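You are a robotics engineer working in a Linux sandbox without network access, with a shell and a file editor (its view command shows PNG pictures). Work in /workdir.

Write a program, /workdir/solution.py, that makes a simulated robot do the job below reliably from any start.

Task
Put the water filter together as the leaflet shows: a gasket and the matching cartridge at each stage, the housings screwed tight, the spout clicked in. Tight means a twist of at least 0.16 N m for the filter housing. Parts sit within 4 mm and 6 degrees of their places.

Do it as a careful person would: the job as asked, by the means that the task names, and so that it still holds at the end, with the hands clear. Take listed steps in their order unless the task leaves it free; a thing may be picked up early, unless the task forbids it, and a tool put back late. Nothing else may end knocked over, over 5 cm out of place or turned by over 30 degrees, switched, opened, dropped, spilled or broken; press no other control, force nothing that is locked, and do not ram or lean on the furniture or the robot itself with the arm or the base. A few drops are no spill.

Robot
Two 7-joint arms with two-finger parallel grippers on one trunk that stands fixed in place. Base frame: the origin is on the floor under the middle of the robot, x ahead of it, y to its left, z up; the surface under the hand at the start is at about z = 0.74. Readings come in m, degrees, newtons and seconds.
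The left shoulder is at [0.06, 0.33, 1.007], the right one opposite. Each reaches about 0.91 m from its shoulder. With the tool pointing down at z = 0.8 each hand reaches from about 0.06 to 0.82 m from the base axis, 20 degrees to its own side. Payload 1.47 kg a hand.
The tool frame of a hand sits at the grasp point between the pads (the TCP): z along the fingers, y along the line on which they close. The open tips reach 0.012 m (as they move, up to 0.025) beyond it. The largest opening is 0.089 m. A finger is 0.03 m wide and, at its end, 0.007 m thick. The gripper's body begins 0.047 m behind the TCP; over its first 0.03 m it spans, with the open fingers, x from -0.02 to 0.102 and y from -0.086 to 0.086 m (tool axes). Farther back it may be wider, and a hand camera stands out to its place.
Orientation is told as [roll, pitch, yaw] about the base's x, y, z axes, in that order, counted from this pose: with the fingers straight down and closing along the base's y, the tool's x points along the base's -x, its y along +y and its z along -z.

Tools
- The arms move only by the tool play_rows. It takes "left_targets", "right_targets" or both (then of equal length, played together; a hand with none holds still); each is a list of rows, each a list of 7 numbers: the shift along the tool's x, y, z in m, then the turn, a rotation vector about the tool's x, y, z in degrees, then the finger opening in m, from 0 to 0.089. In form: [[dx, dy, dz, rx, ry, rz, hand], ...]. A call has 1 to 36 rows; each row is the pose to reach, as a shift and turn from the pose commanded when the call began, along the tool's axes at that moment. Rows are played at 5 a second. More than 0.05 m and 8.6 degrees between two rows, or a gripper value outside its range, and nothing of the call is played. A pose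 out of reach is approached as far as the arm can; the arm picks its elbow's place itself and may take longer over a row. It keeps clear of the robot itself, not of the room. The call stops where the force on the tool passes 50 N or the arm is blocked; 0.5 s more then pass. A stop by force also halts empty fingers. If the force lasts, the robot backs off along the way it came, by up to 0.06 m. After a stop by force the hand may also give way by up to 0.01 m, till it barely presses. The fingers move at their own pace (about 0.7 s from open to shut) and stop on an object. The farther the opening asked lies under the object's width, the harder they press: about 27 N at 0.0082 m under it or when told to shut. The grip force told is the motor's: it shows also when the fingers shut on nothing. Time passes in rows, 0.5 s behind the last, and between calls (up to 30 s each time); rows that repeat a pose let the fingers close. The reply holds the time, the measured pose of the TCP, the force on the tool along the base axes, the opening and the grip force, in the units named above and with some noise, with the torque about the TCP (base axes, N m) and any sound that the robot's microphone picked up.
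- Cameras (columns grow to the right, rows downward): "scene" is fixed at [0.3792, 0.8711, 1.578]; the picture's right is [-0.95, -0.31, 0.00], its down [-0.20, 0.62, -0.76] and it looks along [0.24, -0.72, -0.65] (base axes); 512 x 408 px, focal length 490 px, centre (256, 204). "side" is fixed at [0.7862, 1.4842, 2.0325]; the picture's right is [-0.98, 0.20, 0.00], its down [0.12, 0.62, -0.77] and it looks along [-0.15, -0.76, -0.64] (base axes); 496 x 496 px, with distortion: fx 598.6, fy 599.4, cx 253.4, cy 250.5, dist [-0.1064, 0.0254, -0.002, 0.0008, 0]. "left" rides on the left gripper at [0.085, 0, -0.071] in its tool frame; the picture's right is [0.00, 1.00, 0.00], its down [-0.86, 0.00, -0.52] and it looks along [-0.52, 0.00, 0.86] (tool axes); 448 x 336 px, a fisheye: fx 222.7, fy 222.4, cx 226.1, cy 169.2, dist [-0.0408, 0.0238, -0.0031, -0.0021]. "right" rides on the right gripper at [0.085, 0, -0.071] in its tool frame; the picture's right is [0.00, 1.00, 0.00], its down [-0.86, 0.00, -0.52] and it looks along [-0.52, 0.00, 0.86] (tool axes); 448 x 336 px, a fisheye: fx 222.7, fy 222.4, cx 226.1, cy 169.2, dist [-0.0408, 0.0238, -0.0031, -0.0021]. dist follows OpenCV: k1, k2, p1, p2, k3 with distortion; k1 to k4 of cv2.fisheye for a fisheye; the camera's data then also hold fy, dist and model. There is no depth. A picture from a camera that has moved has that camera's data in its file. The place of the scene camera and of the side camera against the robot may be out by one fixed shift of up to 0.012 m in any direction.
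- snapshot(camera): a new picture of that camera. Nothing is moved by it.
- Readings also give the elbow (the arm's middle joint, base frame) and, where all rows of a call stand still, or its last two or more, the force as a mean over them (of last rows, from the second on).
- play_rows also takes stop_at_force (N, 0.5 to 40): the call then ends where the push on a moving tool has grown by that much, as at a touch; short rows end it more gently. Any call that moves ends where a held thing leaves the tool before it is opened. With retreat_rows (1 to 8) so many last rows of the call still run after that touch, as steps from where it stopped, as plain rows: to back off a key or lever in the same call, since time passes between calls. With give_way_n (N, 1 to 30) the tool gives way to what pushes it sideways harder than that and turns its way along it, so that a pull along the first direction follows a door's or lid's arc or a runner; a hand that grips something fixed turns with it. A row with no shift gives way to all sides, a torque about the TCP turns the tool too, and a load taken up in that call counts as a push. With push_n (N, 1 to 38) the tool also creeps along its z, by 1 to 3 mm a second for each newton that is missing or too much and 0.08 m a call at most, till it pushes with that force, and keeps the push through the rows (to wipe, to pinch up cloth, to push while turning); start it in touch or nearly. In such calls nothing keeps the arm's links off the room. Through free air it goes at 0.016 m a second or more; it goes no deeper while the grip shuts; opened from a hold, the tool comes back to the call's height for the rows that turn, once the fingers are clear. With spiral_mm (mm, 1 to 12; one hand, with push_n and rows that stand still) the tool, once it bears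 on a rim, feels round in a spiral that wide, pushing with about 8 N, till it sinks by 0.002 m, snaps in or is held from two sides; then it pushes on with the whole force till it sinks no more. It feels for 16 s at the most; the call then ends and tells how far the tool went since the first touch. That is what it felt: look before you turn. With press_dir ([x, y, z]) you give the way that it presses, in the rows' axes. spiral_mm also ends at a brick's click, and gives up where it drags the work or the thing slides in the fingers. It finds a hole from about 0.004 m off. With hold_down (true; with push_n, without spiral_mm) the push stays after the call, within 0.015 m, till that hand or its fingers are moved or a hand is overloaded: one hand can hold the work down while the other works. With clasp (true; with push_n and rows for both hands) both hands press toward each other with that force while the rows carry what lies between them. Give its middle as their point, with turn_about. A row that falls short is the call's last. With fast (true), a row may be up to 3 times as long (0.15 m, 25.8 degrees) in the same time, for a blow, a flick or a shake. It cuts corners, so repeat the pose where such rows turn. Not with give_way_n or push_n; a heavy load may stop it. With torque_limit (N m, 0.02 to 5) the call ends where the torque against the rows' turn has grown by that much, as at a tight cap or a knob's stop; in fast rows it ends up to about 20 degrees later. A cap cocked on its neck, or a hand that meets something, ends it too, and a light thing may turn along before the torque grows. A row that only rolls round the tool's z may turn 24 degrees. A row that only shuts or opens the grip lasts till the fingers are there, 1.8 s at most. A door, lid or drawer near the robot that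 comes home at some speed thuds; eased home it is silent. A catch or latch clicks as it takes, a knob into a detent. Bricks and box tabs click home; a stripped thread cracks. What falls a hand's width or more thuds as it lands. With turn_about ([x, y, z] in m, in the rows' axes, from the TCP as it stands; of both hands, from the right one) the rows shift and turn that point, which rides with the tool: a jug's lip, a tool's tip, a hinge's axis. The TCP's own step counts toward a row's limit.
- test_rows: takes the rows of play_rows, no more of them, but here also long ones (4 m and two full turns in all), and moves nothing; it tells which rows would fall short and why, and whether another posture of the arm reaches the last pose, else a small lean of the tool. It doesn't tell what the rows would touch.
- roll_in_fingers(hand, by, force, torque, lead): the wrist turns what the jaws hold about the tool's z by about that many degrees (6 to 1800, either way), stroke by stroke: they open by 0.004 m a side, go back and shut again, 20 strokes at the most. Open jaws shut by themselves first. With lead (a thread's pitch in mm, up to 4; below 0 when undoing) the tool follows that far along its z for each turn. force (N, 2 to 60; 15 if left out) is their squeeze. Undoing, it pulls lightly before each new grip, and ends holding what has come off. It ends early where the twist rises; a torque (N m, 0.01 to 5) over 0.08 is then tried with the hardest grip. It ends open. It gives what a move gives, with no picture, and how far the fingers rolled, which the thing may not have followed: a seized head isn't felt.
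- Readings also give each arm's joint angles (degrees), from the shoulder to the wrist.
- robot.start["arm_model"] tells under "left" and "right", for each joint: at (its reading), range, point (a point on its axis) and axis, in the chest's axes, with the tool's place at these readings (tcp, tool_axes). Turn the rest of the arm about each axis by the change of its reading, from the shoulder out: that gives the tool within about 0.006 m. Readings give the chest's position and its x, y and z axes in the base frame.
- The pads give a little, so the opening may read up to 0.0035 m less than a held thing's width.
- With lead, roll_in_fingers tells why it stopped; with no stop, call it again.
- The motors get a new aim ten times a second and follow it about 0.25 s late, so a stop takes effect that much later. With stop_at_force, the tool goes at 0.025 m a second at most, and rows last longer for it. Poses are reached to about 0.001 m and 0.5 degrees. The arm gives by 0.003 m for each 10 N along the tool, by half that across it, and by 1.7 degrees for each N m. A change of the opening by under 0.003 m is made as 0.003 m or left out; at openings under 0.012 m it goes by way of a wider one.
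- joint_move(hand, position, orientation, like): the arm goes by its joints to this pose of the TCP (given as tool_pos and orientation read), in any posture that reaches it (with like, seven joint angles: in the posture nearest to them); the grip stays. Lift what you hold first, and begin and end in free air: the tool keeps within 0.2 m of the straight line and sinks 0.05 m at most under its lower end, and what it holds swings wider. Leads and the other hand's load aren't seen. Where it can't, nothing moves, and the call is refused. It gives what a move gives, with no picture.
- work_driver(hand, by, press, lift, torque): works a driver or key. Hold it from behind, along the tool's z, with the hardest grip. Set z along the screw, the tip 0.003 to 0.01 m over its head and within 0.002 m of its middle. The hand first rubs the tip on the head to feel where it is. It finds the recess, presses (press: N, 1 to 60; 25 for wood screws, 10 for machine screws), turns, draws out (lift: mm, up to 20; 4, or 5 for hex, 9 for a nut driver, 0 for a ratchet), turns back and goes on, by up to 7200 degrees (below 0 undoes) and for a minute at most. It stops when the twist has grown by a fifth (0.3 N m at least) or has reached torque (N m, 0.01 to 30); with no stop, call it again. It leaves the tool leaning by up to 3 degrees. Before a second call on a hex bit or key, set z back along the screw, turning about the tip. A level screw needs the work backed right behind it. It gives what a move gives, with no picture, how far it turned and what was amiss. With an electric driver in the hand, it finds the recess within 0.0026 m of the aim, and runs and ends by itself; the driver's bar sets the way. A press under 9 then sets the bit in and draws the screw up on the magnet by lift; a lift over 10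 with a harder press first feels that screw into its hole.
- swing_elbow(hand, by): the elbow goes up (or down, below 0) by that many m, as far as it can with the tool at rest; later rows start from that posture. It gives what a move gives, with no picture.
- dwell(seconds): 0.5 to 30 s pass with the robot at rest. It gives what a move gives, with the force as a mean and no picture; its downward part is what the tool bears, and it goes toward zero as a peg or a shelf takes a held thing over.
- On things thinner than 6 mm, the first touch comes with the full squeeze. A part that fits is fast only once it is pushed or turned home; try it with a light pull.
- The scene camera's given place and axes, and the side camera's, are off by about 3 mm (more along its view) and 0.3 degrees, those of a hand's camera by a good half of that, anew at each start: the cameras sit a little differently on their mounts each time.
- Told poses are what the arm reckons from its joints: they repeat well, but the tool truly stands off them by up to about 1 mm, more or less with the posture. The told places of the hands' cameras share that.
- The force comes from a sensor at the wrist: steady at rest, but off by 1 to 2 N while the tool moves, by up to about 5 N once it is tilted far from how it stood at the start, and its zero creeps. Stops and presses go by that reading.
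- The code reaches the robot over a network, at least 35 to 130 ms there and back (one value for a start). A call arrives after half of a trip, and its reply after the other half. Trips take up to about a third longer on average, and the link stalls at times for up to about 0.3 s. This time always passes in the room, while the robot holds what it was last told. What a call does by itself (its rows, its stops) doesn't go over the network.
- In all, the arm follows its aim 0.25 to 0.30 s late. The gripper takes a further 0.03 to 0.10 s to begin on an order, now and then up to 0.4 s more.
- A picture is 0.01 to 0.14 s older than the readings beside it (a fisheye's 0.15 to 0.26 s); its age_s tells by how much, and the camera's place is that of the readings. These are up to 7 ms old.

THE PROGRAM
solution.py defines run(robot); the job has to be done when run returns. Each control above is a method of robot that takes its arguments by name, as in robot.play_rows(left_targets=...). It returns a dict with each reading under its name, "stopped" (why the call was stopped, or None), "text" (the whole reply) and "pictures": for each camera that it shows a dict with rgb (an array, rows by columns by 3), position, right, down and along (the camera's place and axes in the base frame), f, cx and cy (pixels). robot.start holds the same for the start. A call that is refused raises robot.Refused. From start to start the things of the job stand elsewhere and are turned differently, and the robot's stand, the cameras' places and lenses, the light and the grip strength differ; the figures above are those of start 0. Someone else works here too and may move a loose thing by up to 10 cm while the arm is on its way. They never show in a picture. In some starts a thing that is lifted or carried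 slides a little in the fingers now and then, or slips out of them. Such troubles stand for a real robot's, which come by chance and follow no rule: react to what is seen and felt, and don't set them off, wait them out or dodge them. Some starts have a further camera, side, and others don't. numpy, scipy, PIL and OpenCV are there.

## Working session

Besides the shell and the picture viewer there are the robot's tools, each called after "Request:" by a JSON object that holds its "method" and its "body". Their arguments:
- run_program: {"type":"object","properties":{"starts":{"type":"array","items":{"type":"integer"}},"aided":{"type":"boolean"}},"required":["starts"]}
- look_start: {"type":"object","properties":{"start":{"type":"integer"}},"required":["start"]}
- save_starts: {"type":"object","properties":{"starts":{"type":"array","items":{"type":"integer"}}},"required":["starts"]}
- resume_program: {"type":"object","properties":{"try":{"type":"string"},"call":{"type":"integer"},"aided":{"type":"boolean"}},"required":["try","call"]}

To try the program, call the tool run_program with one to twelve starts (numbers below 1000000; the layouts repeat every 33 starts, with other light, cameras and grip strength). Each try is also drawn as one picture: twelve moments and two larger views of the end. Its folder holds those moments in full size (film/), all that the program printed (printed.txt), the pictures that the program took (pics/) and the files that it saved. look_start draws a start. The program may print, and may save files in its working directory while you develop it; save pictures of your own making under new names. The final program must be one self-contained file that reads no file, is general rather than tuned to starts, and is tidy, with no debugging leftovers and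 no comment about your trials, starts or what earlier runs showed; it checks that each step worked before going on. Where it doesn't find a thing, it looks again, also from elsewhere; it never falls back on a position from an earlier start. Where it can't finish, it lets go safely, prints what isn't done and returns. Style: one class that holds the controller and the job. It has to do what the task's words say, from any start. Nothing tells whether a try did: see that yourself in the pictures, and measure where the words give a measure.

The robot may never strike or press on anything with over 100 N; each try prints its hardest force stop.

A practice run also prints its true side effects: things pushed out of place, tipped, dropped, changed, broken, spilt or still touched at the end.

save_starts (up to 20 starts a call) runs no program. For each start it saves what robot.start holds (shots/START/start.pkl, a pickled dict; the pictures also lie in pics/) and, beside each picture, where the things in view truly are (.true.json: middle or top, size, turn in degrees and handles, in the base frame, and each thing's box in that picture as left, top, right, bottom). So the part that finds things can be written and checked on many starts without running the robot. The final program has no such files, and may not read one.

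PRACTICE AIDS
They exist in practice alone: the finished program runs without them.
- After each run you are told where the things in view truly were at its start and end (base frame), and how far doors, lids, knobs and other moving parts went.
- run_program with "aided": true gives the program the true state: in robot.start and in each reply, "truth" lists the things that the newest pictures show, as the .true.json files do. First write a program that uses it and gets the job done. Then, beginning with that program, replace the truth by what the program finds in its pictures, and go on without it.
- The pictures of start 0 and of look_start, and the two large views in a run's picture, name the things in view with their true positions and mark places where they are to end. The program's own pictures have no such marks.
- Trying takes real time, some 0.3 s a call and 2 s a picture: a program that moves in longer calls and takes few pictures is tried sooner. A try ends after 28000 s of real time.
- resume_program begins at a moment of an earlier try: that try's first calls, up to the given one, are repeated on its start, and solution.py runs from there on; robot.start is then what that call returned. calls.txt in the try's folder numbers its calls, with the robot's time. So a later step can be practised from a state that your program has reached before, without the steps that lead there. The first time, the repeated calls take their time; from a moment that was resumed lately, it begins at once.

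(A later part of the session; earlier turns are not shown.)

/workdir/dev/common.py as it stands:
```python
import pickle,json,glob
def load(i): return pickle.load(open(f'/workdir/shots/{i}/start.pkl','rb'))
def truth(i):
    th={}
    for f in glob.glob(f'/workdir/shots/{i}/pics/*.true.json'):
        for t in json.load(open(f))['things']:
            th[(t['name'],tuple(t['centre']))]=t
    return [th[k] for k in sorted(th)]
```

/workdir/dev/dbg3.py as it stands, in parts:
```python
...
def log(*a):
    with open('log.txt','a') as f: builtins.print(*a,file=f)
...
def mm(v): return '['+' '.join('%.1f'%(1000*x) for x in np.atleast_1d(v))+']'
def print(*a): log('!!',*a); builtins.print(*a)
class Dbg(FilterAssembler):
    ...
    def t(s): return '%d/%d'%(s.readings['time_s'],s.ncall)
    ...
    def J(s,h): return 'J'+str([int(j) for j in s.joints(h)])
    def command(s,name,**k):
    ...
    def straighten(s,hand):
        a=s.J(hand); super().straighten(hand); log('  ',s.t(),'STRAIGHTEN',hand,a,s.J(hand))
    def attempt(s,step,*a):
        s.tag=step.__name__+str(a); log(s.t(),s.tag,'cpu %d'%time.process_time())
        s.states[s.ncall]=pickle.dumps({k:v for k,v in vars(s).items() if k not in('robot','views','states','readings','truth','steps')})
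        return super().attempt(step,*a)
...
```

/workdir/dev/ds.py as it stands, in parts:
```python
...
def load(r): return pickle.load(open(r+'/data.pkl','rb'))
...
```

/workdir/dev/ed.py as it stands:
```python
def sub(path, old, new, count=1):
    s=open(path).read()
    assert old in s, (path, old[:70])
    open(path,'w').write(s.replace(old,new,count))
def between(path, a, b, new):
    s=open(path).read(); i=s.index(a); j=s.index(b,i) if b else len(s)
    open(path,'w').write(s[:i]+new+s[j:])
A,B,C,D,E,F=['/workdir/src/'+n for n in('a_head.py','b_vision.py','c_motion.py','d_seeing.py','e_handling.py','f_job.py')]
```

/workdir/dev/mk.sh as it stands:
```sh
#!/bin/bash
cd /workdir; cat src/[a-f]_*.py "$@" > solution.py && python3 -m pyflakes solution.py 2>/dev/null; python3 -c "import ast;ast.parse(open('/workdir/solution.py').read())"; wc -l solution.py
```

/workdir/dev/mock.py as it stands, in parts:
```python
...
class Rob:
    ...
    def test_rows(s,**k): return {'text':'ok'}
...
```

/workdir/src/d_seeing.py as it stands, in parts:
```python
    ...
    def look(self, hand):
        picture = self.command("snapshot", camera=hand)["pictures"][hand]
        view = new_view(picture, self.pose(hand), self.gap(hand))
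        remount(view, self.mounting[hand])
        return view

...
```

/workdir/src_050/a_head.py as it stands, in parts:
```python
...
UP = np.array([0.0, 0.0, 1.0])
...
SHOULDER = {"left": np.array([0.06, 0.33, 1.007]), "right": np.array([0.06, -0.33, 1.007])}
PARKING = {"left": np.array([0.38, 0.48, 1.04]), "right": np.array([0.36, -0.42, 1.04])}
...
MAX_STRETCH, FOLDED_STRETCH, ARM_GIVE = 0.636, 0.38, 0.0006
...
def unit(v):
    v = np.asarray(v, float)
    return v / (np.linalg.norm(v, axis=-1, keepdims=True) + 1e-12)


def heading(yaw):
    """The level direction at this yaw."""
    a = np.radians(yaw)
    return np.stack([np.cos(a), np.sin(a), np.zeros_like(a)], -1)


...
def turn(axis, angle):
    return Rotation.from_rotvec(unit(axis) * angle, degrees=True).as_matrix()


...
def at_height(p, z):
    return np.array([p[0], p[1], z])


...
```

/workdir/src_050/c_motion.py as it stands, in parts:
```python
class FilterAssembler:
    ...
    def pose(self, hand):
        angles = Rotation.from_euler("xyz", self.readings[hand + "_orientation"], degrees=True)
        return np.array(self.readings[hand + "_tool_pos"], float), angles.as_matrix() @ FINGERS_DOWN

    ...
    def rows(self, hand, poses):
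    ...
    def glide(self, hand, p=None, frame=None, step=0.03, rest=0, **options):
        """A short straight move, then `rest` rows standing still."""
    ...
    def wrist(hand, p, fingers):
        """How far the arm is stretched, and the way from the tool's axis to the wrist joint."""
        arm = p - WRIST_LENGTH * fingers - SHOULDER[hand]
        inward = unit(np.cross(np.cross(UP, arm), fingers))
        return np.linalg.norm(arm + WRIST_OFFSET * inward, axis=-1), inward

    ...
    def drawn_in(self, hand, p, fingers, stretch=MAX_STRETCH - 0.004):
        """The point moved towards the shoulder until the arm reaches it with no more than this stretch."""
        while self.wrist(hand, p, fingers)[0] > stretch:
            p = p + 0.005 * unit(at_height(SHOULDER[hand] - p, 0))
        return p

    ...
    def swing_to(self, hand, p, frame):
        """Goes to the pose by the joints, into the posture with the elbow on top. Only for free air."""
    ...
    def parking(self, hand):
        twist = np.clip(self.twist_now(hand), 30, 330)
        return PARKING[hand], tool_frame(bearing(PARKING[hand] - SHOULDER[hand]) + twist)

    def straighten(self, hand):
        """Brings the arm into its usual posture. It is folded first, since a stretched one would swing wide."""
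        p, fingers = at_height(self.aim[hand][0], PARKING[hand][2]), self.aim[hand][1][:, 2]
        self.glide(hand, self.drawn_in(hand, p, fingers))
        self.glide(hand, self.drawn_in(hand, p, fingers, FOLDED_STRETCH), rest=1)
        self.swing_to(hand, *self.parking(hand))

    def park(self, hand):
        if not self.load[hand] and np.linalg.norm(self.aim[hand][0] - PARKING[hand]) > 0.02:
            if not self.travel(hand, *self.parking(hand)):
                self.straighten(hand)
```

```bash
cd /workdir; awk '/fit_housing\(1/{p=1} p' runs/051_start325/log.txt | head -90 | cut -c1-190
```

```text
499/304 fit_housing(1,) cpu 25
     v55 housing OK 1 ev 0.89 0.60 0.27 sc 0.73 [722.6 -262.3 772.9] err [0.6 -0.3 -0.1] tilt 90.2/90
     v56 housing OK 1 ev 0.88 0.55 0.25 sc 0.68 [722.5 -262.1 772.9] err [0.5 -0.1 -0.1] tilt 90.2/90
   517/319 grip right housing lean 0 twist 178 gap 0.0561 28.0 miss [-0.7 -0.3 -0.4] Fz -0.1
   518/320 SET DOWN
       fit_load v58 1 1 score 0.72 err [-0.2 0.8 0.6] tilt 0.7/1
       fit_load v58 5 5 score 0.72 err [-0.6 0.8 1.1] tilt 0.8/1
     in hand change True [1.6 0.1 -0.4] [ 0.   0.9 -0.1]
   538/331 lower to [725.0] got [525.3 0.4 741.9] F [-0.4, 1.2, 0.7] gap 0.0556 28.0 lean 89 twist 179
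   553/336 joint_move ['heard: thud']
   553/336 STRAIGHTEN right J[123, 99, -48, 138, 58, -42, 64] J[-16, -32, 0, 134, 0, 78, 1]
     v59 housing NO 1 ev 0.63 0.20 -0.00 sc 0.20 [523.8 -1.0 800.5] err [-120.2 -107.0 -37.5] tilt 0.0/0
!! Trouble: the housing is not where it was.
     v62 base OK 1 ev 0.57 0.96 0.86 sc 1.39 [644.3 -12.7 740.0] err [0.3 -0.7 0.0] tilt 0.0/0 yaw 0.0/0.0
     v62 housing NO 2 ev 0.86 0.32 -0.10 sc 0.27 [645.4 17.4 841.0] err [1.4 -88.6 3.0] tilt 2.8/0
   574/350 scan (0, (15, 55, 95), 0.34, 0.7) {}
   588/362 scan (0.35, (15, 55, 95), 0.34, 0.7) {}
     v68 tray OK 3 ev 0.99 1.00 0.97 sc 1.48 [707.9 328.3 740.0] err [0.9 -1.7 0.0] tilt 0.0/0 yaw -3.3/-3.0
     v68 housing NO 3 ev 0.70 0.38 0.03 sc 0.39 [558.2 137.8 786.1] err [-85.8 31.8 -51.9] tilt 114.4/0
     v68 housing NO 3 ev 0.99 0.32 0.04 sc 0.34 [612.4 205.9 783.0] err [-31.6 99.9 -55.0] tilt 115.6/0
     v68 housing NO 3 ev 0.99 0.31 0.06 sc 0.34 [606.1 206.4 782.1] err [-37.9 100.4 -55.9] tilt 111.7/0
   600/373 scan (-0.35, (15, 55, 95), 0.34, 0.7) {}
     v71 tray OK 3 ev 0.84 0.98 0.91 sc 1.43 [718.5 -361.1 740.0] err [-0.5 -1.1 0.0] tilt 0.0/0 yaw 9.7/10.0
     v71 housing OK 3 ev 0.99 0.73 0.45 sc 0.96 [740.2 -448.2 772.2] err [0.2 -1.2 -0.8] tilt 89.4/90
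     v71 spout OK 3 ev 0.99 0.56 0.30 sc 0.71 [660.4 -326.7 836.6] err [0.9 -0.9 -1.4] tilt 2.1/2 yaw 10.7/10.0
     v71 housing NO 3 ev 0.93 0.31 0.10 sc 0.36 [645.0 -213.3 781.4] err [-95.0 233.7 8.4] tilt 115.1/90
     v71 housing NO 3 ev 0.94 0.29 0.07 sc 0.33 [648.3 -211.7 781.3] err [-91.7 235.3 8.3] tilt 114.8/90
     v71 housing NO 3 ev 0.94 0.26 0.11 sc 0.32 [640.1 -223.3 782.1] err [-99.9 223.7 9.1] tilt 104.8/90
     v71 housing NO 3 ev 0.91 0.28 0.07 sc 0.31 [679.7 -208.5 784.7] err [-60.3 238.5 11.7] tilt 111.8/90
     v71 housing NO 3 ev 0.99 0.26 0.05 sc 0.28 [496.0 -305.9 775.9] err [-244.0 141.1 2.9] tilt 89.4/90
     v71 housing NO 3 ev 0.99 0.31 0.05 sc 0.33 [626.3 -242.6 793.1] err [-113.7 204.4 20.1] tilt 106.3/90
   613/384 scan (0, (0, 35, 75, 120), 0.3, 0.63) {}
     v75 housing NO 4 ev 0.64 0.26 0.20 sc 0.36 [784.0 117.5 773.1] err [140.0 11.5 -64.9] tilt 88.4/0
     v75 housing NO 4 ev 0.60 0.26 0.09 sc 0.31 [780.0 78.9 771.8] err [136.0 -27.1 -66.2] tilt 93.0/0
   626/396 scan (0.35, (0, 35, 75, 120), 0.3, 0.63) {}
   641/404 STRAIGHTEN left J[104, -44, -85, 109, -49, 73, -147] J[-11, -24, -11, 128, -4, 76, -145]
     v79 tray OK 4 ev 0.99 0.89 0.94 sc 1.36 [707.9 328.3 740.0] err [0.9 -1.7 0.0] tilt 0.0/0 yaw -3.4/-3.0
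     v79 housing NO 4 ev 0.99 0.27 0.01 sc 0.28 [505.7 181.3 775.7] err [-138.3 75.3 -62.3] tilt 91.9/0
     v79 housing NO 4 ev 0.98 0.30 -0.02 sc 0.29 [803.6 199.4 784.3] err [159.6 93.4 -53.7] tilt 114.0/0
     v79 housing NO 4 ev 0.89 0.30 0.04 sc 0.32 [554.3 133.2 786.6] err [-89.7 27.2 -51.4] tilt 107.7/0
     v79 housing NO 4 ev 0.98 0.33 -0.01 sc 0.32 [813.3 200.4 784.9] err [169.3 94.4 -53.1] tilt 108.3/0
     v79 housing NO 4 ev 0.99 0.26 0.01 sc 0.27 [496.2 155.6 770.6] err [-147.8 49.6 -67.4] tilt 90.7/0
   648/413 scan (-0.35, (0, 35, 75, 120), 0.3, 0.63) {}
   665/422 STRAIGHTEN right J[103, -52, -81, 108, -56, 78, -146] J[-2, -33, -10, 134, -6, 78, -143]
     v83 tray OK 4 ev 0.84 0.87 0.86 sc 1.30 [718.6 -361.2 740.0] err [-0.4 -1.2 0.0] tilt 0.0/0 yaw 9.8/10.0
     v83 housing OK 4 ev 0.98 0.69 0.31 sc 0.84 [738.7 -447.7 773.4] err [-1.3 -0.7 0.4] tilt 90.1/90
     v83 spout OK 4 ev 0.99 0.55 0.31 sc 0.70 [659.6 -327.0 836.7] err [0.1 -0.8 -1.3] tilt 2.2/2 yaw 9.8/10.0
     v83 housing NO 4 ev 0.99 0.33 0.11 sc 0.38 [543.6 -167.9 786.4] err [-100.4 -273.9 -51.6] tilt 112.4/0
     v83 housing NO 4 ev 0.99 0.26 0.07 sc 0.30 [545.6 -177.3 782.1] err [-98.4 -283.3 -55.9] tilt 112.4/0
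     v84 housing OK 1 ev 0.87 0.65 0.28 sc 0.79 [740.9 -447.2 773.4] err [0.9 -0.2 0.4] tilt 90.1/90
     v85 housing OK 1 ev 0.89 0.55 0.20 sc 0.65 [741.4 -447.1 773.4] err [1.4 -0.1 0.4] tilt 90.1/90
   690/444 grip right housing lean 0 twist 184 gap 0.0561 27.8 miss [-0.3 -0.2 -0.3] Fz 0.1
   691/445 SET DOWN
       fit_load v87 1 1 score 0.91 err [-1.0 0.2 2.2] tilt 0.8/1
       fit_load v87 5 5 score 0.91 err [-1.0 0.2 2.3] tilt 0.8/1
     in hand change True [0.3 0.3 -0.5] [-0.   0.6 -0.5]
   712/456 lower to [725.0] got [525.5 0.4 742.0] F [0.3, 1.6, 0.6] gap 0.0561 27.9 lean 89 twist 179
   716/458 scan (0, (0, 35, 75, 120), 0.3, 0.63) {}
   723/461 STRAIGHTEN right J[68, 66, -11, 128, 47, -91, 17] J[-16, -32, 0, 134, 0, 78, 0]
     v91 housing OK 4 ev 0.99 0.76 0.52 sc 1.02 [526.9 -0.4 800.5] err [-0.1 -0.4 0.5] tilt 0.0/0
     v91 housing NO 4 ev 0.61 0.25 0.20 sc 0.35 [784.2 115.5 773.0] err [140.2 9.5 -65.0] tilt 88.2/0
   736/474 scan (0.35, (0, 35, 75, 120), 0.3, 0.63) {}
   748/482 STRAIGHTEN left J[-107, -50, 82, 108, 55, 77, 142] J[-37, -24, 10, 128, 4, 76, 145]
     v95 tray OK 4 ev 0.99 0.88 0.93 sc 1.34 [707.4 327.8 740.0] err [0.4 -2.2 0.0] tilt 0.0/0 yaw -3.3/-3.0
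     v95 housing NO 4 ev 0.99 0.26 0.03 sc 0.28 [499.1 163.2 768.3] err [-27.9 163.2 -31.7] tilt 92.6/0
     v95 housing NO 4 ev 0.99 0.31 0.04 sc 0.33 [497.1 180.0 765.5] err [-146.9 74.0 -72.5] tilt 95.6/0
     v95 housing NO 4 ev 0.94 0.37 0.04 sc 0.39 [812.7 196.2 782.3] err [168.7 90.2 -55.7] tilt 112.8/0
     v95 housing NO 4 ev 0.99 0.27 0.02 sc 0.28 [553.8 140.7 787.4] err [-90.2 34.7 -50.6] tilt 108.7/0
     v95 housing NO 4 ev 0.92 0.26 0.00 sc 0.26 [496.7 145.1 770.4] err [-30.3 145.1 -29.6] tilt 89.9/0
     v95 housing NO 4 ev 0.89 0.28 0.00 sc 0.28 [797.0 183.4 785.6] err [153.0 77.4 -52.4] tilt 107.2/0
     v95 housing NO 4 ev 0.99 0.26 0.08 sc 0.30 [816.9 159.0 786.4] err [172.9 53.0 -51.6] tilt 106.9/0
     v95 housing NO 4 ev 0.99 0.39 0.14 sc 0.46 [825.9 185.9 784.8] err [181.9 79.9 -53.2] tilt 99.3/0
     v95 housing NO 4 ev 0.93 0.30 0.03 sc 0.31 [813.7 189.0 766.4] err [169.7 83.0 -71.6] tilt 95.4/0
   762/492 scan (-0.35, (0, 35, 75, 120), 0.3, 0.63) {}
     v99 tray OK 4 ev 0.99 0.90 0.89 sc 1.35 [718.4 -361.4 740.0] err [-0.6 -1.4 0.0] tilt 0.0/0 yaw 9.8/10.0
     v99 spout OK 4 ev 0.99 0.56 0.32 sc 0.72 [659.6 -327.2 836.6] err [-0.0 -0.9 -1.3] tilt 1.8/2 yaw 9.6/10.0
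     v99 housing NO 4 ev 0.99 0.34 0.10 sc 0.39 [543.6 -167.2 784.2] err [16.6 -167.2 -15.8] tilt 112.3/0
     v99 housing NO 4 ev 0.99 0.26 0.08 sc 0.29 [508.8 -570.3 783.3] err [-18.2 -570.3 -16.7] tilt 111.8/0
     v99 housing NO 4 ev 0.99 0.28 0.04 sc 0.30 [811.8 -225.4 787.9] err [284.8 -225.4 -12.1] tilt 109.4/0
     v99 housing NO 4 ev 0.99 0.25 0.08 sc 0.30 [544.6 -534.3 770.8] err [17.6 -534.3 -29.2] tilt 92.1/0
   783/507 scan (0, (15, 55, 95), 0.34, 0.7) {}
     v102 housing OK 3 ev 0.88 0.76 0.65 sc 1.09 [527.1 -1.2 800.5] err [0.1 -1.2 0.5] tilt 0.0/0
   795/516 scan (0.35, (15, 55, 95), 0.34, 0.7) {}
     v105 tray OK 3 ev 0.99 0.96 0.98 sc 1.45 [707.7 328.3 740.0] err [0.7 -1.7 0.0] tilt 0.0/0 yaw -3.2/-3.0
     v105 housing NO 3 ev 0.71 0.32 0.03 sc 0.34 [557.1 141.1 791.0] err [-86.9 35.1 -47.0] tilt 111.7/0
     v105 housing NO 3 ev 0.99 0.31 0.06 sc 0.34 [608.9 211.4 788.1] err [-35.1 105.4 -49.9] tilt 104.9/0
     v105 housing NO 3 ev 0.99 0.33 0.03 sc 0.35 [647.4 208.8 780.4] err [3.4 102.8 -57.6] tilt 104.8/0
     v105 housing NO 3 ev 0.90 0.31 0.02 sc 0.32 [634.5 208.6 778.6] err [-9.5 102.6 -59.4] tilt 114.4/0
     v105 housing NO 3 ev 0.99 0.29 0.05 sc 0.32 [606.6 207.7 783.2] err [-37.4 101.7 -54.8] tilt 110.8/0
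   808/527 scan (-0.35, (15, 55, 95), 0.34, 0.7) {}
```

View /workdir/runs/051_start325/film.png

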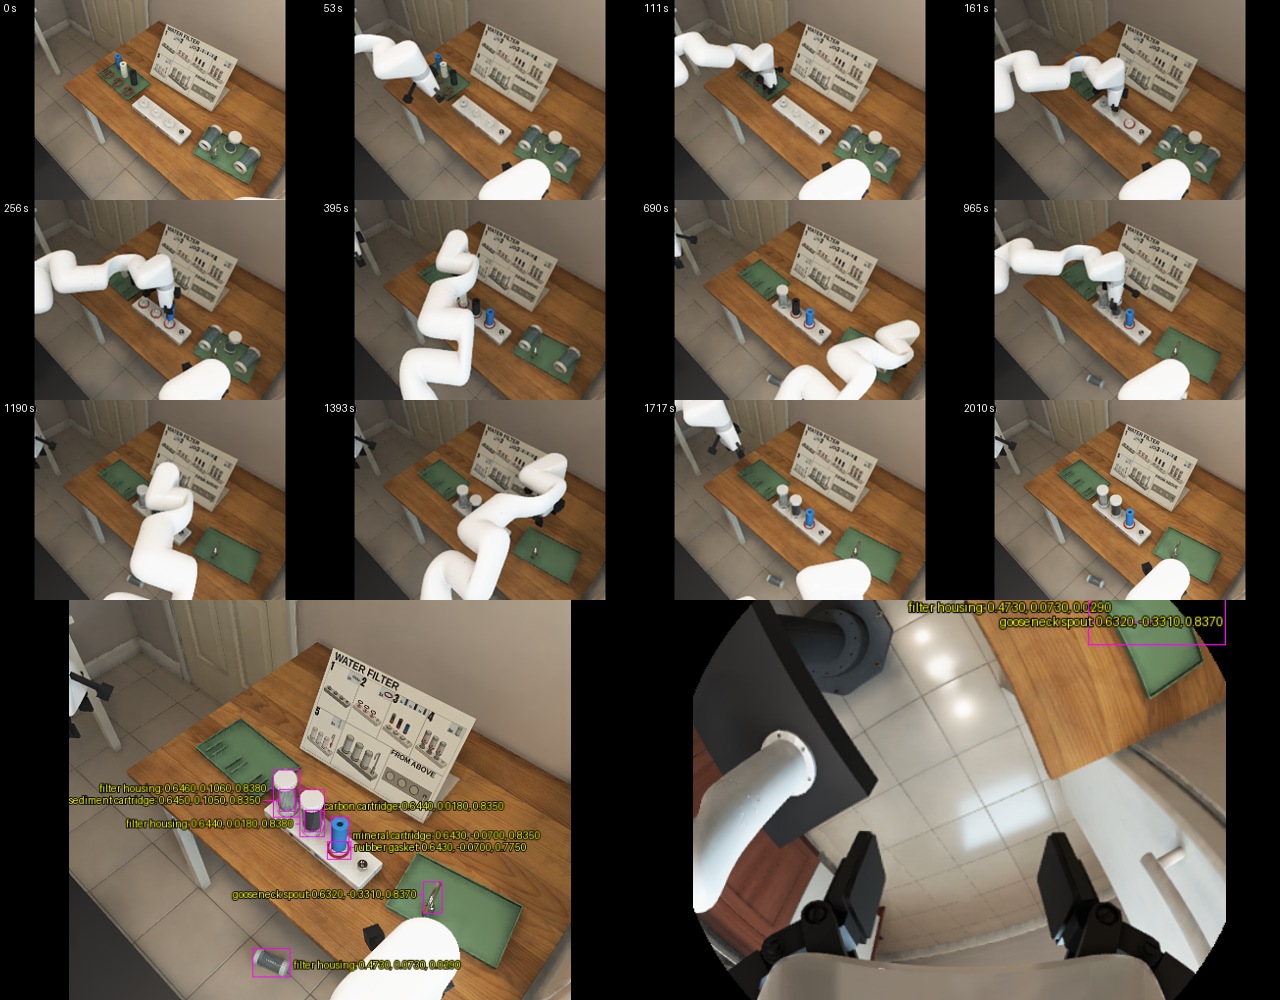

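```bash
cd /workdir; sed -n 312,342p runs/051_start325/calls.txt | awk '{printf "%s:%s:%s ", $1,$2,substr($4,1,4)}'; echo; cat dev/rs.py; cat dev/mock.py | head -80; grep -h STRAIGHTEN runs/04[5-9]*/log.txt runs/051*/log.txt | sed 's/.*STRAIGHTEN//' | sort | awk '{print $1,$2,$3,$4,$5,$6,$7,$8}' | head -100
```

```text
312:507.5:snap 313:507.6:test 314:509.0:play 315:510.2:play 316:511.4:play 317:512.6:play 318:515.0:play 319:517.2:play 320:518.4:play 321:518.6:test 322:525.6:play 323:526.6:play 324:526.6:snap 325:526.7:test 326:531.1:play 327:531.2:snap 328:531.3:test 329:533.9:play 330:536.1:play 331:538.7:play 332:540.5:play 333:542.3:play 334:544.9:play 335:545.9:play 336:553.0:join 337:553.1:test 338:556.0:play 339:556.1:snap 340:558.4:play 341:558.5:test 342:561.2:play 
"""rs.py RUN CALL [extra.py]: builds solution.py that resumes with the saved state of that run at that call."""
import sys,pickle,base64,subprocess
run,call=sys.argv[1],int(sys.argv[2])
S=pickle.load(open(f'/workdir/runs/{run}/states.pkl','rb'))
extra=open(sys.argv[3]).read() if len(sys.argv)>3 else 'X=Dbg\n'
open('/workdir/dev/_resume.py','w').write(f'''
import base64
STATE={base64.b64encode(S[call])!r}
{extra}
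def run(robot):
    s=X(robot); vars(s).update(pickle.loads(base64.b64decode(STATE)))
    for k,v in vars(X(robot)).items(): vars(s).setdefault(k,v)
    S=s.steps(); names=[x[1].__name__+str(tuple(x[2:])) for x in S]
    S=S[names.index(s.tag):][:getattr(s,'NSTEPS',99)]; s.steps=lambda:S
    go(s,getattr(s,'experiment',s.assemble))
''')
subprocess.run(['dev/mk.sh','dev/dbg3.py','dev/_resume.py'],cwd='/workdir')
import sys,time,glob; sys.path.insert(0,'/workdir/dev')
import common
exec(''.join(open(f).read() for f in sorted(glob.glob('/workdir/src/[a-f]_*.py'))))
np.set_printoptions(precision=3,suppress=True,linewidth=220)
def wrapped(a): return (a+180)%360-180
class Rob:
    class Refused(Exception): pass
    def __init__(s,st):
        s.start={k:v for k,v in st.items() if k!='pictures'}; s.r=dict(s.start); s.t=0
    def test_rows(s,**k): return {'text':'ok'}
    def play_rows(s,**k):
        h='left' if 'left_targets' in k else 'right'; R=np.array(k[h+'_targets']); assert len(R)<=36
        d=np.diff(np.vstack([np.zeros(7),R]),axis=0); assert np.linalg.norm(d[:,:3],axis=1).max()<0.05
        rot=Rotation.from_rotvec(np.vstack([np.zeros(3),R[:,3:6]]),degrees=True); assert np.degrees((rot[:-1].inv()*rot[1:]).magnitude()).max()<8.6
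        c=s.c; p,F=c.pose(h); tw=c.twist_now(h)
        for row in R:
            q=p+F@row[:3]; G=F@Rotation.from_rotvec(row[3:6],degrees=True).as_matrix(); tw+=wrapped(c.twist(h,q,G)-tw)
        s.set(h,q,G,tw); s.t+=0.2*len(R)+0.8
        g=R[-1,6]; w={v[1]:v[2] for v in OPENINGS.values()}; s.r[h+'_finger_gap']=0.054 if g==0.0335 and abs(q[0]-0.645)<0.02 and q[2]<0.825 and c.load[h] and abs(q[1]-c.table_middle)<0.14 else w.get(g,g); s.r[h+'_finger_force']=(3 if g==0.0335 else 20)*(g in w)
        return dict(s.r,stopped=None,text='',time_s=s.t,heard='snap')
    def set(s,h,q,G,tw):
        s.r[h+'_tool_pos']=q; s.r[h+'_orientation']=Rotation.from_matrix(G@FINGERS_DOWN).as_euler('xyz',degrees=True); s.r[h+'_joint angles']=[0,0,0,90,0,65,(tw-180)*(1 if h=='left' else -1)]
    def roll_in_fingers(s,**k): s.t+=80; return dict(s.r,stopped='the twist at the wrist rose to the torque asked for',text='',**{'fingers rolled':1080})
class M(FilterAssembler):
    def look(s,h): return 1
    def check_base(s,h): return [1]
    def touch(s,h,level):
        s.shift(h,(level-s.held(h).foot[2])*UP); return 0.
    def locate(s,p,v): return True
    def inspect_load(s,h): return True
    def load_has_shifted(s,h,v): return False
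    def seen_at(s,k,y,v): return s.seat(k,y)
    def sits(s,p,y): return True
    def survey(s): s.cartridges=list(CARTRIDGES)
    def lower(s,h,z,*a,**k):
        kind=s.load[h].kind; return super().lower(h,max(z,TABLE if z<TABLE else HEIGHTS[kind][1]),*a,**k)
    def close_on(s,h,kind,p,F):
        s.out.append('%s%s:%d'%('W' if kind==WALL else kind[0],h[0].upper(),angle_between(F[:,2],-UP))); super().close_on(h,kind,p,F)
    def set_down(s,h): s.out.append('RELAY(%d)'%angle_between(s.load[h].axes[:,2],-UP)); super().set_down(h)
    def travel(s,h,p,F,**k):
        ok=super().travel(h,p,F,**k)
        if not ok: s.out.append('x')
        return ok
def world(i,rng):
    T=common.truth(i); out=[]
    for t in T:
        n=t['name']; c=np.array(t['centre'],float); k=next((k for k in SIZE if k in n),None)
        if k=='spout':
            p=new_part(k,at_height(c,0.743)+0.031*heading(t['yaw']+90),turn(UP,t['yaw']+90)@turn([0,-1,0],2)); ax=turn(UP,t['yaw']+90); out+=[p,new_part('tray',p.foot-ax@SPOUT_HOLDER,ax)]
        elif k=='gasket': out.append(new_part(k,at_height(c,RIB_TOP),turn(UP,t['yaw']+90)))
        elif k and t['tilt']<45: out.append(new_part(k,at_height(c,TRAY_FLOOR)))
        elif k: out.append(('L',k,c,t['yaw']))
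    G=[p for p in out if getattr(p,'kind','')=='gasket']; m=np.mean([g.foot for g in G],0); out.append(new_part('tray',at_height(m,TABLE)+G[0].axes@[0.038,0,0],G[0].axes))
    P=[p for p in out if not isinstance(p,tuple)]
    for _,k,c,yaw in [p for p in out if isinstance(p,tuple)]:
        for _ in range(500):
            ax=turn(UP,rng.uniform(0,360) if len(sys.argv)>2 else yaw)@turn([0,-1,0],90); p=new_part(k,c-ax[:,2]*0.0605,ax); sp=part_spheres(p)
            if len(sys.argv)<3 or all((distance_to(q,sp[:,:3])-sp[:,3]).min()>(-0.003 if q.kind=='tray' else 0.003) for q in P): break
        P.append(p)
    return P
BY={0:-.012,1:-.012,2:.088,3:.088,4:.088,8:.088,9:.038,11:.038,12:-.062,15:.088,16:.038,17:-.112,18:-.062,19:.038,31:-.112,32:-.062}
if __name__=='__main__':
  for i in eval(sys.argv[1]):
    rng=np.random.default_rng(i+1000*int(sys.argv[2]) if len(sys.argv)>2 else i)
    r=Rob(common.load(i)); c=M(r); r.c=c; c.out=[]; c.loose=world(i,rng); c.table_middle=BY.get(i,-.012); c.base=new_part('base',[.645,c.table_middle,TABLE])
    L=[round(bearing(p.axes[:,2])) for p in c.loose if lean_of(p)>45]
    t=time.process_time()
    try: c.assemble()
    except RuntimeError as e: c.out.append('FAIL '+str(e))
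    print(i,L,'t %d cpu %d'%(r.t,time.process_time()-t),*c.out,flush=True)
left J[-107, -50, 82, 108, 55, 77, 142]
left J[-117, -54, 107, 72, 50, 86, -57]
left J[103, -36, -88, 110, -42, 67, -151]
left J[103, -36, -88, 110, -42, 68, -151]
left J[103, -36, -89, 110, -42, 67, -152]
left J[103, -37, -88, 110, -42, 68, -151]
left J[104, -44, -85, 109, -49, 73, -147]
left J[105, -45, -85, 108, -50, 74, -147]
left J[105, -48, -83, 108, -53, 76, -145]
left J[105, -48, -83, 108, -53, 76, -145]
left J[105, -48, -83, 108, -53, 76, -145]
left J[105, -48, -83, 108, -53, 76, -145]
left J[105, -48, -83, 108, -53, 76, -145]
left J[105, -48, -83, 108, -53, 76, -145]
left J[105, -48, -83, 109, -53, 75, -145]
left J[105, -49, -82, 108, -54, 77, -145]
left J[105, -52, -81, 108, -56, 78, -144]
left J[105, -52, -81, 108, -56, 78, -144]
left J[105, -52, -81, 108, -56, 79, -144]
left J[106, -52, -81, 108, -56, 79, -143]
left J[106, 32, -142, 127, 19, 79, -73]
left J[153, -12, -123, 141, 162, 26, -1]
left J[93, 38, -134, 126, 26, 83, 106]
left J[98, 36, -136, 127, 24, 82, 126]
right J[-124, 56, 134, 131, -36, 94, -111]
right J[-138, 47, 139, 132, -28, 87, -119]
right J[-14, 31, 61, 149, -147, 77, -31]
right J[-20, 96, 55, 138, -28, -94, -73]
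right J[-61, 35, 85, 94, -35, 83, -153]
right J[-77, 46, 95, 108, -50, 74, -149]
right J[-77, 47, 95, 108, -51, 75, -149]
right J[-77, 47, 95, 108, -51, 75, -149]
right J[-77, 47, 96, 108, -51, 74, -149]
right J[-77, 47, 96, 108, -52, 75, -149]
right J[-78, 22, 83, 111, -26, 59, -164]
right J[-78, 30, 87, 110, -35, 64, -158]
right J[-79, 30, 88, 110, -35, 63, -158]
right J[1, 11, -12, 125, -145, 1, 150]
right J[101, 79, -37, 133, 59, -65, 40]
right J[103, -52, -81, 108, -56, 78, -146]
right J[105, 83, -39, 132, 61, -61, 42]
right J[119, -53, -85, 90, -59, 88, -132]
right J[119, -54, -85, 90, -59, 88, -132]
right J[120, -42, -106, 67, -31, 90, -3]
right J[120, -54, -85, 90, -60, 88, -132]
right J[123, 99, -48, 138, 58, -42, 64]
right J[149, -53, -126, 48, -40, 92, -1]
right J[150, -53, -126, 47, -40, 92, -1]
right J[168, -37, -110, 82, -42, 81, -106]
right J[17, 5, 15, 140, 155, 26, 14]
right J[18, 17, 32, 147, -140, 66, -18]
right J[63, 66, -7, 127, 44, -94, 14]
right J[68, 66, -11, 128, 47, -91, 17]
right J[70, 68, -12, 125, 50, -90, 17]
right J[70, 68, -14, 126, 49, -90, 18]
right J[89, 75, -28, 129, 57, -77, 31]
right J[90, -33, -100, 149, 18, -14, -60]
right J[90, 76, -26, 129, 61, -79, 32]
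right J[94, -27, -114, 142, 10, -15, -43]
right J[96, -32, -106, 125, -69, 28, 49]
right J[97, 77, -34, 132, 57, -69, 38]
```

```bash
cd /workdir; grep -l arm_model dev/*.py; python3 - <<'E'
import sys; sys.path.insert(0,'dev'); import common, json, numpy as np
st=common.load(28); m=st['arm_model']; print(type(m), m.keys())
print(json.dumps(m['right'],default=lambda x:np.array(x).tolist()))
E
cat > dev/_j.py <<'E'
def run(robot):
    s=Dbg(robot); h='right'; s.opening[h]=0.075
    def rep(t): log(t,s.J(h),mm(s.pose(h)[0]),s.pose(h)[1][:,2],s.readings['right_elbow'],s.readings['right_wrist_force'],s.heard)
    rep('start')
    p, fingers = at_height(s.aim[h][0], PARKING[h][2]), s.aim[h][1][:, 2]
    s.glide(h, s.drawn_in(h, p, fingers)); rep('up'); s.look('left'); 
    s.glide(h, s.drawn_in(h, p, fingers, FOLDED_STRETCH), rest=1); rep('fold')
    s.command('dwell',seconds=2); rep('wait'); robot.snapshot(camera='scene')
    s.swing_to(h,*s.parking(h)); rep('swung'); robot.snapshot(camera='scene')
E
dev/mk.sh dev/dbg3.py dev/_j.py
```

```text
dev/fk.py
dev/lib0.py
<class 'dict'> dict_keys(['left', 'right'])
{"at": [-48.1, -14.69, 8.06, 125.75, 2.14, 68.81, 138.81], "range": [[-175.0, 175.0], [-116.0, 118.0], [-175.0, 175.0], [-3.0, 181.0], [-175.0, 175.0], [-95.0, 178.0], [-175.0, 175.0]], "point": [[0.06, -0.33, 0.0], [0.06, -0.33, 0.0], [0.0104, -0.2747, 0.2834], [0.0494, -0.3072, 0.2966], [0.3131, -0.5333, 0.2451], [0.3131, -0.5333, 0.2451], [0.3704, -0.5833, 0.1481]], "axis": [[0.0, 0.0, 1.0], [0.7443, 0.6679, 0.0], [-0.1694, 0.1888, 0.9673], [0.6464, 0.7622, -0.0355], [0.7027, -0.6129, -0.3613], [0.6571, 0.7538, -0.0007], [-0.0004, -0.0006, -1.0]], "slides": [false, false, false, false, false, false, false], "tcp": [0.3703, -0.5834, -0.0017], "tool_axes": [[-1.0, -0.0021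, 0.0004], [-0.0021, 1.0, -0.0006], [-0.0004, -0.0006, -1.0]]}
1714 solution.py
```

Request:
{"method": "resume_program", "body": {"try": "051_start325", "call": 333, "aided": true}}

```text
start 325: the program ran to its end; ended at 552 s after 7 calls; force stops 0; side effects: none; picture: runs/052_start325/film.png
truly, at the start (base frame, m): rubber gasket middle [0.67, 0.42, 0.755], turned -93.0 degrees; sediment cartridge middle [0.73, 0.345, 0.791], turned -156.0 degrees; rubber gasket middle [0.665, 0.332, 0.755], turned -93.0 degrees; carbon cartridge middle [0.726, 0.264, 0.791], turned 142.0 degrees; rubber gasket middle [0.661, 0.244, 0.755], turned -93.0 degrees; mineral cartridge middle [0.754, 0.415, 0.791], turned -93.0 degrees; filter housing middle [0.722, -0.262, 0.773], turned -176.0 degrees; filter housing middle [0.748, -0.355, 0.804], turned -80.0 degrees; filter housing middle [0.74, -0.447, 0.773], turned 174.0 degrees; gooseneck spout middle [0.632, -0.331, 0.837], turned -80.0 degrees
truly, at the end (base frame, m): rubber gasket middle [0.645, 0.106, 0.775], turned -135.0 degrees; sediment cartridge middle [0.644, 0.106, 0.835], turned 176.0 degrees; rubber gasket middle [0.644, 0.019, 0.775], turned -150.0 degrees; carbon cartridge middle [0.644, 0.018, 0.835], turned 119.0 degrees; rubber gasket middle [0.644, -0.07, 0.775], turned -15.0 degrees; mineral cartridge middle [0.645, -0.07, 0.835], turned -136.0 degrees; filter housing middle [0.526, 0.0, 0.8], turned -165.0 degrees; filter housing middle [0.644, 0.106, 0.838], turned -38.0 degrees; filter housing middle [0.74, -0.447, 0.773], turned 174.0 degrees; gooseneck spout middle [0.632, -0.331, 0.837], turned -80.0 degrees
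```

```bash
cd /workdir; cat runs/052_start325/log.txt; cat dev/fk.py; grep -n -i "joint_move" -A3 /workdir/runs/051_start325/log.txt | head -5
```

```text
start J[123, 99, -48, 138, 58, -42, 64] [464.9 -16.4 802.0] [ 1.   0.3 -0. ] [-0.0649, -0.0731, 0.9231] [-0.1, 1.0, 1.0] 
up J[125, 92, -56, 146, 45, -43, 68] [465.6 -16.6 861.5] [ 1.   0.3 -0. ] [-0.072, -0.067, 0.9641] [0.1, 1.1, 1.0] 
fold J[125, 91, -57, 147, 44, -43, 68] [465.0 -16.4 870.2] [ 1.   0.3 -0. ] [-0.0721, -0.0651, 0.9719] [-0.1, 1.2, 0.8] 
wait J[125, 91, -57, 147, 44, -43, 68] [465.0 -16.4 870.2] [ 1.   0.3 -0. ] [-0.0721, -0.0651, 0.9719] [0.0, 1.4, 0.8] 
swung J[-16, -32, 0, 134, 0, 77, 1] [360.1 -419.8 1040.0] [ 0. -0. -1.] [-0.05, -0.2979, 1.2819] [-0.1, 0.7, -0.2] 
import pickle,numpy as np
from scipy.spatial.transform import Rotation as R
np.set_printoptions(precision=3,suppress=True)
s=pickle.load(open('/workdir/shots/32/start.pkl','rb'))
def fk(h,J):
    m=s['arm_model'][h]; P=np.array(m['point'])+[0,0,1.007]; A=np.array(m['axis']); t=np.array(m['tcp'])+[0,0,1.007]; T=np.array(m['tool_axes']).T
    for i in range(7):
        r=R.from_rotvec(A[i]*(J[i]-m['at'][i]),degrees=True).as_matrix(); c=P[i].copy()
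        P[i+1:]=(P[i+1:]-c)@r.T+c; A[i+1:]=A[i+1:]@r.T; t=r@(t-c)+c; T=r@T
    return P,A,t,T
if __name__=='__main__':
    P,A,t,T=fk('right',[-13.2, 27.5, -16.9, 87.2, 39.5, 70.6, 76.2]); print(P,A,t,T,sep='\n')
    import sys; sys.path.insert(0,'/workdir'); import solution as S
    f=T[:,2]; _,inw=S.FilterAssembler.wrist('right',t,f); print(inw,t-0.247*f+0.076*inw,np.cross(inw,f))
132:   553/336 joint_move ['heard: thud']
133-   553/336 STRAIGHTEN right J[123, 99, -48, 138, 58, -42, 64] J[-16, -32, 0, 134, 0, 78, 1]
134-     v59 housing NO 1 ev 0.63 0.20 -0.00 sc 0.20 [523.8 -1.0 800.5] err [-120.2 -107.0 -37.5] tilt 0.0/0
135-!! Trouble: the housing is not where it was.
```

```bash
cd /workdir/dev && python3 - <<'E'
from ed import *
between(C,"    def straighten(self, hand):","    def park(self, hand):",'''    def straighten(self, hand):
        """Brings the arm into its usual posture, if it gets up into free air.

        It goes there half folded: a stretched arm would swing wide, and a closely folded one can't rise.
        """
        p, fingers = at_height(self.aim[hand][0], PARKING[hand][2]), self.aim[hand][1][:, 2]
        far_out = p + 0.2 * unit(at_height(p - SHOULDER[hand], 0))
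        for stretch in np.clip([self.wrist(hand, p, fingers)[0], 0], FOLDED_STRETCH, MAX_STRETCH - 0.004):
            self.glide(hand, self.drawn_in(hand, far_out, fingers, stretch), rest=1)
        if self.pose(hand)[0][2] > p[2] - 0.06:
            self.swing_to(hand, *self.parking(hand))

''')
sub('/workdir/dev/dbg3.py','''    def attempt(s,step,*a):''','''    def swing_to(s,hand,p,frame):
        if not s.tag.startswith('survey'): log('  ',s.t(),'SWING from',hand,s.J(hand),mm(s.pose(hand)[0]),s.pose(hand)[1][:,2])
        return super().swing_to(hand,p,frame)
    def attempt(s,step,*a):''')
E
cd /workdir; cat > dev/_j.py <<'E'
class X(Dbg):
    def glide(s,h,*a,**k):
        r=super().glide(h,*a,**k); log(s.J(h),mm(s.pose(h)[0]),s.pose(h)[1][:,2],s.readings['right_elbow'],s.readings['right_wrist_force'],s.heard); return r
def run(robot):
    s=X(robot); h='right'; s.opening[h]=0.075
    s.straighten(h); log(s.heard)
E
dev/mk.sh dev/dbg3.py dev/_j.py
```

```text
1719 solution.py
```

Request:
{"method": "resume_program", "body": {"try": "051_start325", "call": 333, "aided": true}}

```text
start 325: the program ran to its end; ended at 544 s after 2 calls; force stops 0; side effects: none; picture: runs/053_start325/film.png
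truly, at the start (base frame, m): rubber gasket middle [0.67, 0.42, 0.755], turned -93.0 degrees; sediment cartridge middle [0.73, 0.345, 0.791], turned -156.0 degrees; rubber gasket middle [0.665, 0.332, 0.755], turned -93.0 degrees; carbon cartridge middle [0.726, 0.264, 0.791], turned 142.0 degrees; rubber gasket middle [0.661, 0.244, 0.755], turned -93.0 degrees; mineral cartridge middle [0.754, 0.415, 0.791], turned -93.0 degrees; filter housing middle [0.722, -0.262, 0.773], turned -176.0 degrees; filter housing middle [0.748, -0.355, 0.804], turned -80.0 degrees; filter housing middle [0.74, -0.447, 0.773], turned 174.0 degrees; gooseneck spout middle [0.632, -0.331, 0.837], turned -80.0 degrees
truly, at the end (base frame, m): rubber gasket middle [0.645, 0.106, 0.775], turned -135.0 degrees; sediment cartridge middle [0.644, 0.106, 0.835], turned 176.0 degrees; rubber gasket middle [0.644, 0.019, 0.775], turned -150.0 degrees; carbon cartridge middle [0.644, 0.018, 0.835], turned 119.0 degrees; rubber gasket middle [0.644, -0.07, 0.775], turned -15.0 degrees; mineral cartridge middle [0.645, -0.07, 0.835], turned -136.0 degrees; filter housing middle [0.526, 0.0, 0.8], turned -165.0 degrees; filter housing middle [0.644, 0.106, 0.838], turned -38.0 degrees; filter housing middle [0.74, -0.447, 0.773], turned 174.0 degrees; gooseneck spout middle [0.632, -0.331, 0.837], turned -80.0 degrees; filter base middle [0.644, -0.012, 0.772], turned -90.0 degrees; parts tray middle [0.707, 0.33, 0.746], turned -93.0 degrees; parts tray middle [0.719, -0.36, 0.759], turned -80.0 degrees
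```

```bash
cd /workdir; cat runs/053_start325/log.txt
```

```text
J[123, 94, -61, 144, 39, -40, 71] [484.5 -0.6 874.2] [ 1.   0.3 -0. ] [-0.062, -0.062, 0.9621] [-0.1, 1.2, 1.1] 
J[123, 93, -64, 144, 36, -40, 73] [487.4 1.3 885.4] [ 1.   0.3 -0. ] [-0.062, -0.062, 0.966] [-0.5, 1.3, 0.8] 
   544/2 STRAIGHTEN right J[123, 99, -48, 138, 58, -42, 64] J[123, 93, -64, 144, 36, -40, 73]
```

```bash
cd /workdir; cat > dev/_j.py <<'E'
def run(robot):
    s=Dbg(robot); h='right'; s.opening[h]=0.075
    def rep(t): log(t,s.J(h),mm(s.pose(h)[0]),s.pose(h)[1][:,2],s.readings['right_elbow'],s.readings['right_wrist_force'],s.heard)
    def test(t,d,F=None):
        p,f=s.aim[h]; n=12; sw=Rotation.from_matrix(f.T@(f if F is None else F@f)).as_rotvec()
        log(t,robot.test_rows(right_targets=s.rows(h,[(p+np.array(d)*k/n,f@Rotation.from_rotvec(sw*k/n).as_matrix()) for k in range(1,n+1)]))['text'])
    def tests():
        test('up',[0,0,.24]); test('up-out',[.06,.05,.24]); test('up-right',[0,-.15,.24]); test('up-dip',[0,0,.24],turn([-0.3,1,0],40)); test('right',[0,-.2,.0])
    rep('start'); tests()
    for by in (0.1,0.2):
        try:
            r=s.command('swing_elbow',hand=h,by=by); log(r['text'][:300]); s.aim[h]=s.pose(h); rep('elbow'); tests()
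        except robot.Refused as e: log('refused',e)
E
dev/mk.sh dev/dbg3.py dev/_j.py
```

```text
1726 solution.py
```

Request:
{"method": "resume_program", "body": {"try": "051_start325", "call": 333, "aided": true}}

```text
start 325: the program ran to its end; ended at 545 s after 17 calls; force stops 0; side effects: none; picture: runs/054_start325/film.png
truly, at the start (base frame, m): rubber gasket middle [0.67, 0.42, 0.755], turned -93.0 degrees; sediment cartridge middle [0.73, 0.345, 0.791], turned -156.0 degrees; rubber gasket middle [0.665, 0.332, 0.755], turned -93.0 degrees; carbon cartridge middle [0.726, 0.264, 0.791], turned 142.0 degrees; rubber gasket middle [0.661, 0.244, 0.755], turned -93.0 degrees; mineral cartridge middle [0.754, 0.415, 0.791], turned -93.0 degrees; filter housing middle [0.722, -0.262, 0.773], turned -176.0 degrees; filter housing middle [0.748, -0.355, 0.804], turned -80.0 degrees; filter housing middle [0.74, -0.447, 0.773], turned 174.0 degrees; gooseneck spout middle [0.632, -0.331, 0.837], turned -80.0 degrees
truly, at the end (base frame, m): rubber gasket middle [0.645, 0.106, 0.775], turned -135.0 degrees; sediment cartridge middle [0.644, 0.106, 0.835], turned 176.0 degrees; rubber gasket middle [0.644, 0.019, 0.775], turned -150.0 degrees; carbon cartridge middle [0.644, 0.018, 0.835], turned 119.0 degrees; rubber gasket middle [0.644, -0.07, 0.775], turned -15.0 degrees; mineral cartridge middle [0.645, -0.07, 0.835], turned -136.0 degrees; filter housing middle [0.526, 0.0, 0.8], turned -165.0 degrees; filter housing middle [0.644, 0.106, 0.838], turned -38.0 degrees; filter housing middle [0.74, -0.447, 0.773], turned 174.0 degrees; gooseneck spout middle [0.632, -0.331, 0.837], turned -80.0 degrees; filter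 base middle [0.644, -0.012, 0.772], turned -90.0 degrees; parts tray middle [0.707, 0.33, 0.746], turned -93.0 degrees; parts tray middle [0.719, -0.36, 0.759], turned -80.0 degrees
```

```bash
cd /workdir; cat runs/054_start325/log.txt
```

```text
start J[123, 99, -48, 138, 58, -42, 64] [464.9 -16.4 802.0] [ 1.   0.3 -0. ] [-0.0649, -0.0731, 0.9231] [-0.1, 1.0, 1.0] 
up right hand would fall short: row 3, 4, 5, 6, 7, 8, 9, 10, 11, 12 (row 3: the arm would meet the robot's body; short by 0.009 m and 0.0 degrees; another posture of the arm reaches the last pose)
up-out right hand would fall short: row 3, 4, 5, 6, 7, 8, 9, 10, 11, 12 (row 3: the arm would meet the robot's body; short by 0.011 m and 0.0 degrees; another posture of the arm reaches the last pose)
up-right right hand would fall short: row 3, 4, 5, 6, 7, 8, 9, 10, 11, 12 (row 3: the arm would meet the robot's body; short by 0.024 m and 0.0 degrees; another posture of the arm reaches the last pose)
up-dip right hand would fall short: row 2, 3, 4, 5, 6, 7, 8, 9, 10, 11, 12 (row 2: the arm would meet the robot's body; short by 0.02 m and 3.0 degrees; another posture of the arm reaches the last pose)
right every row is in reach
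time_s: 543.6
left_tool_pos: [0.3794, 0.48, 1.0404]
left_orientation: [0.0, 0.0, -14.6]
left_wrist_force: [-0.4, 0.7, -0.1]
left_ft_torque: [-0.09, -0.07, 0.0]
left_finger_gap: 0.0752
left_finger_force: 0.1
left_joint angles: [-45.5, -25.8, 16.6, 128.5, 7.4, 76.4, 133.1]
left_elbow: [0.0129, 0.2611,
elbow J[119, 95, -47, 137, 59, -47, 58] [465.1 -16.2 801.9] [ 1.   0.3 -0. ] [-0.0479, -0.0599, 0.944] [-0.3, 1.1, 1.1] 
up right hand would fall short: row 3, 4, 5, 6, 7, 8, 9, 10, 11, 12 (row 3: the arm would meet the robot's body; short by 0.009 m and 0.0 degrees; another posture of the arm reaches the last pose)
up-out right hand would fall short: row 3, 4, 5, 6, 7, 8, 9, 10, 11, 12 (row 3: the arm would meet the robot's body; short by 0.011 m and 0.0 degrees; another posture of the arm reaches the last pose)
up-right right hand would fall short: row 3, 4, 5, 6, 7, 8, 9, 10, 11, 12 (row 3: the arm would meet the robot's body; short by 0.024 m and 0.0 degrees; another posture of the arm reaches the last pose)
up-dip right hand would fall short: row 2, 3, 4, 5, 6, 7, 8, 9, 10, 11, 12 (row 2: the arm would meet the robot's body; short by 0.02 m and 3.0 degrees; another posture of the arm reaches the last pose)
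right every row is in reach
time_s: 544.8
left_tool_pos: [0.3795, 0.48, 1.0403]
left_orientation: [0.0, 0.0, -14.6]
left_wrist_force: [-0.6, 0.8, -0.1]
left_ft_torque: [-0.1, -0.1, 0.0]
left_finger_gap: 0.0752
left_finger_force: 0.1
left_joint angles: [-45.5, -25.8, 16.6, 128.5, 7.4, 76.4, 133.1]
left_elbow: [0.0129, 0.2611, 1
elbow J[119, 95, -47, 137, 59, -47, 58] [465.2 -16.3 802.0] [ 1.   0.3 -0. ] [-0.0479, -0.0599, 0.944] [0.0, 1.1, 0.9] 
up right hand would fall short: row 3, 4, 5, 6, 7, 8, 9, 10, 11, 12 (row 3: the arm would meet the robot's body; short by 0.009 m and 0.0 degrees; another posture of the arm reaches the last pose)
up-out right hand would fall short: row 3, 4, 5, 6, 7, 8, 9, 10, 11, 12 (row 3: the arm would meet the robot's body; short by 0.011 m and 0.0 degrees; another posture of the arm reaches the last pose)
up-right right hand would fall short: row 3, 4, 5, 6, 7, 8, 9, 10, 11, 12 (row 3: the arm would meet the robot's body; short by 0.024 m and 0.0 degrees; another posture of the arm reaches the last pose)
up-dip right hand would fall short: row 2, 3, 4, 5, 6, 7, 8, 9, 10, 11, 12 (row 2: the arm would meet the robot's body; short by 0.02 m and 3.0 degrees; another posture of the arm reaches the last pose)
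right every row is in reach
```

```bash
cd /workdir; cat > dev/_j.py <<'E'
def run(robot):
    s=Dbg(robot); h='right'; s.opening[h]=0.075
    p,f=s.aim[h]
    for aside in (0.05,0.1,0.15,0.2,0.3):
      for yaw in (-60,-90,-110,-135,180,135,90):
        out=p+aside*heading(yaw); top=s.drawn_in(h,at_height(out,1.04),f[:,2]); fold=s.drawn_in(h,top,f[:,2],FOLDED_STRETCH)
        poses=[(q,f) for a,b in((p,out),(out,top),(top,fold)) for q in np.linspace(a,b,9)[1:]]
        t=robot.test_rows(right_targets=s.rows(h,poses))['text']; log(aside,yaw,'%.2f'%s.wrist(h,top,f[:,2])[0],t[t.find('('):][:90] if 'short' in t else t)
    for dip in (20,40,60,88):
      for aside in (0.1,0.2):
        out=p+aside*heading(-90); g=turn(np.cross(UP,f[:,2]),dip)@f; top=at_height(out,1.04)
        poses=[(q,f) for q in np.linspace(p,out,9)[1:]]+[(out+(top-out)*k/12,turn(np.cross(UP,f[:,2]),dip*k/12)@f) for k in range(1,13)]
        t=robot.test_rows(right_targets=s.rows(h,poses))['text']; log('dip',dip,aside,t[t.find('('):][:90] if 'short' in t else t)
E
dev/mk.sh dev/dbg3.py dev/_j.py
```

```text
1726 solution.py
```

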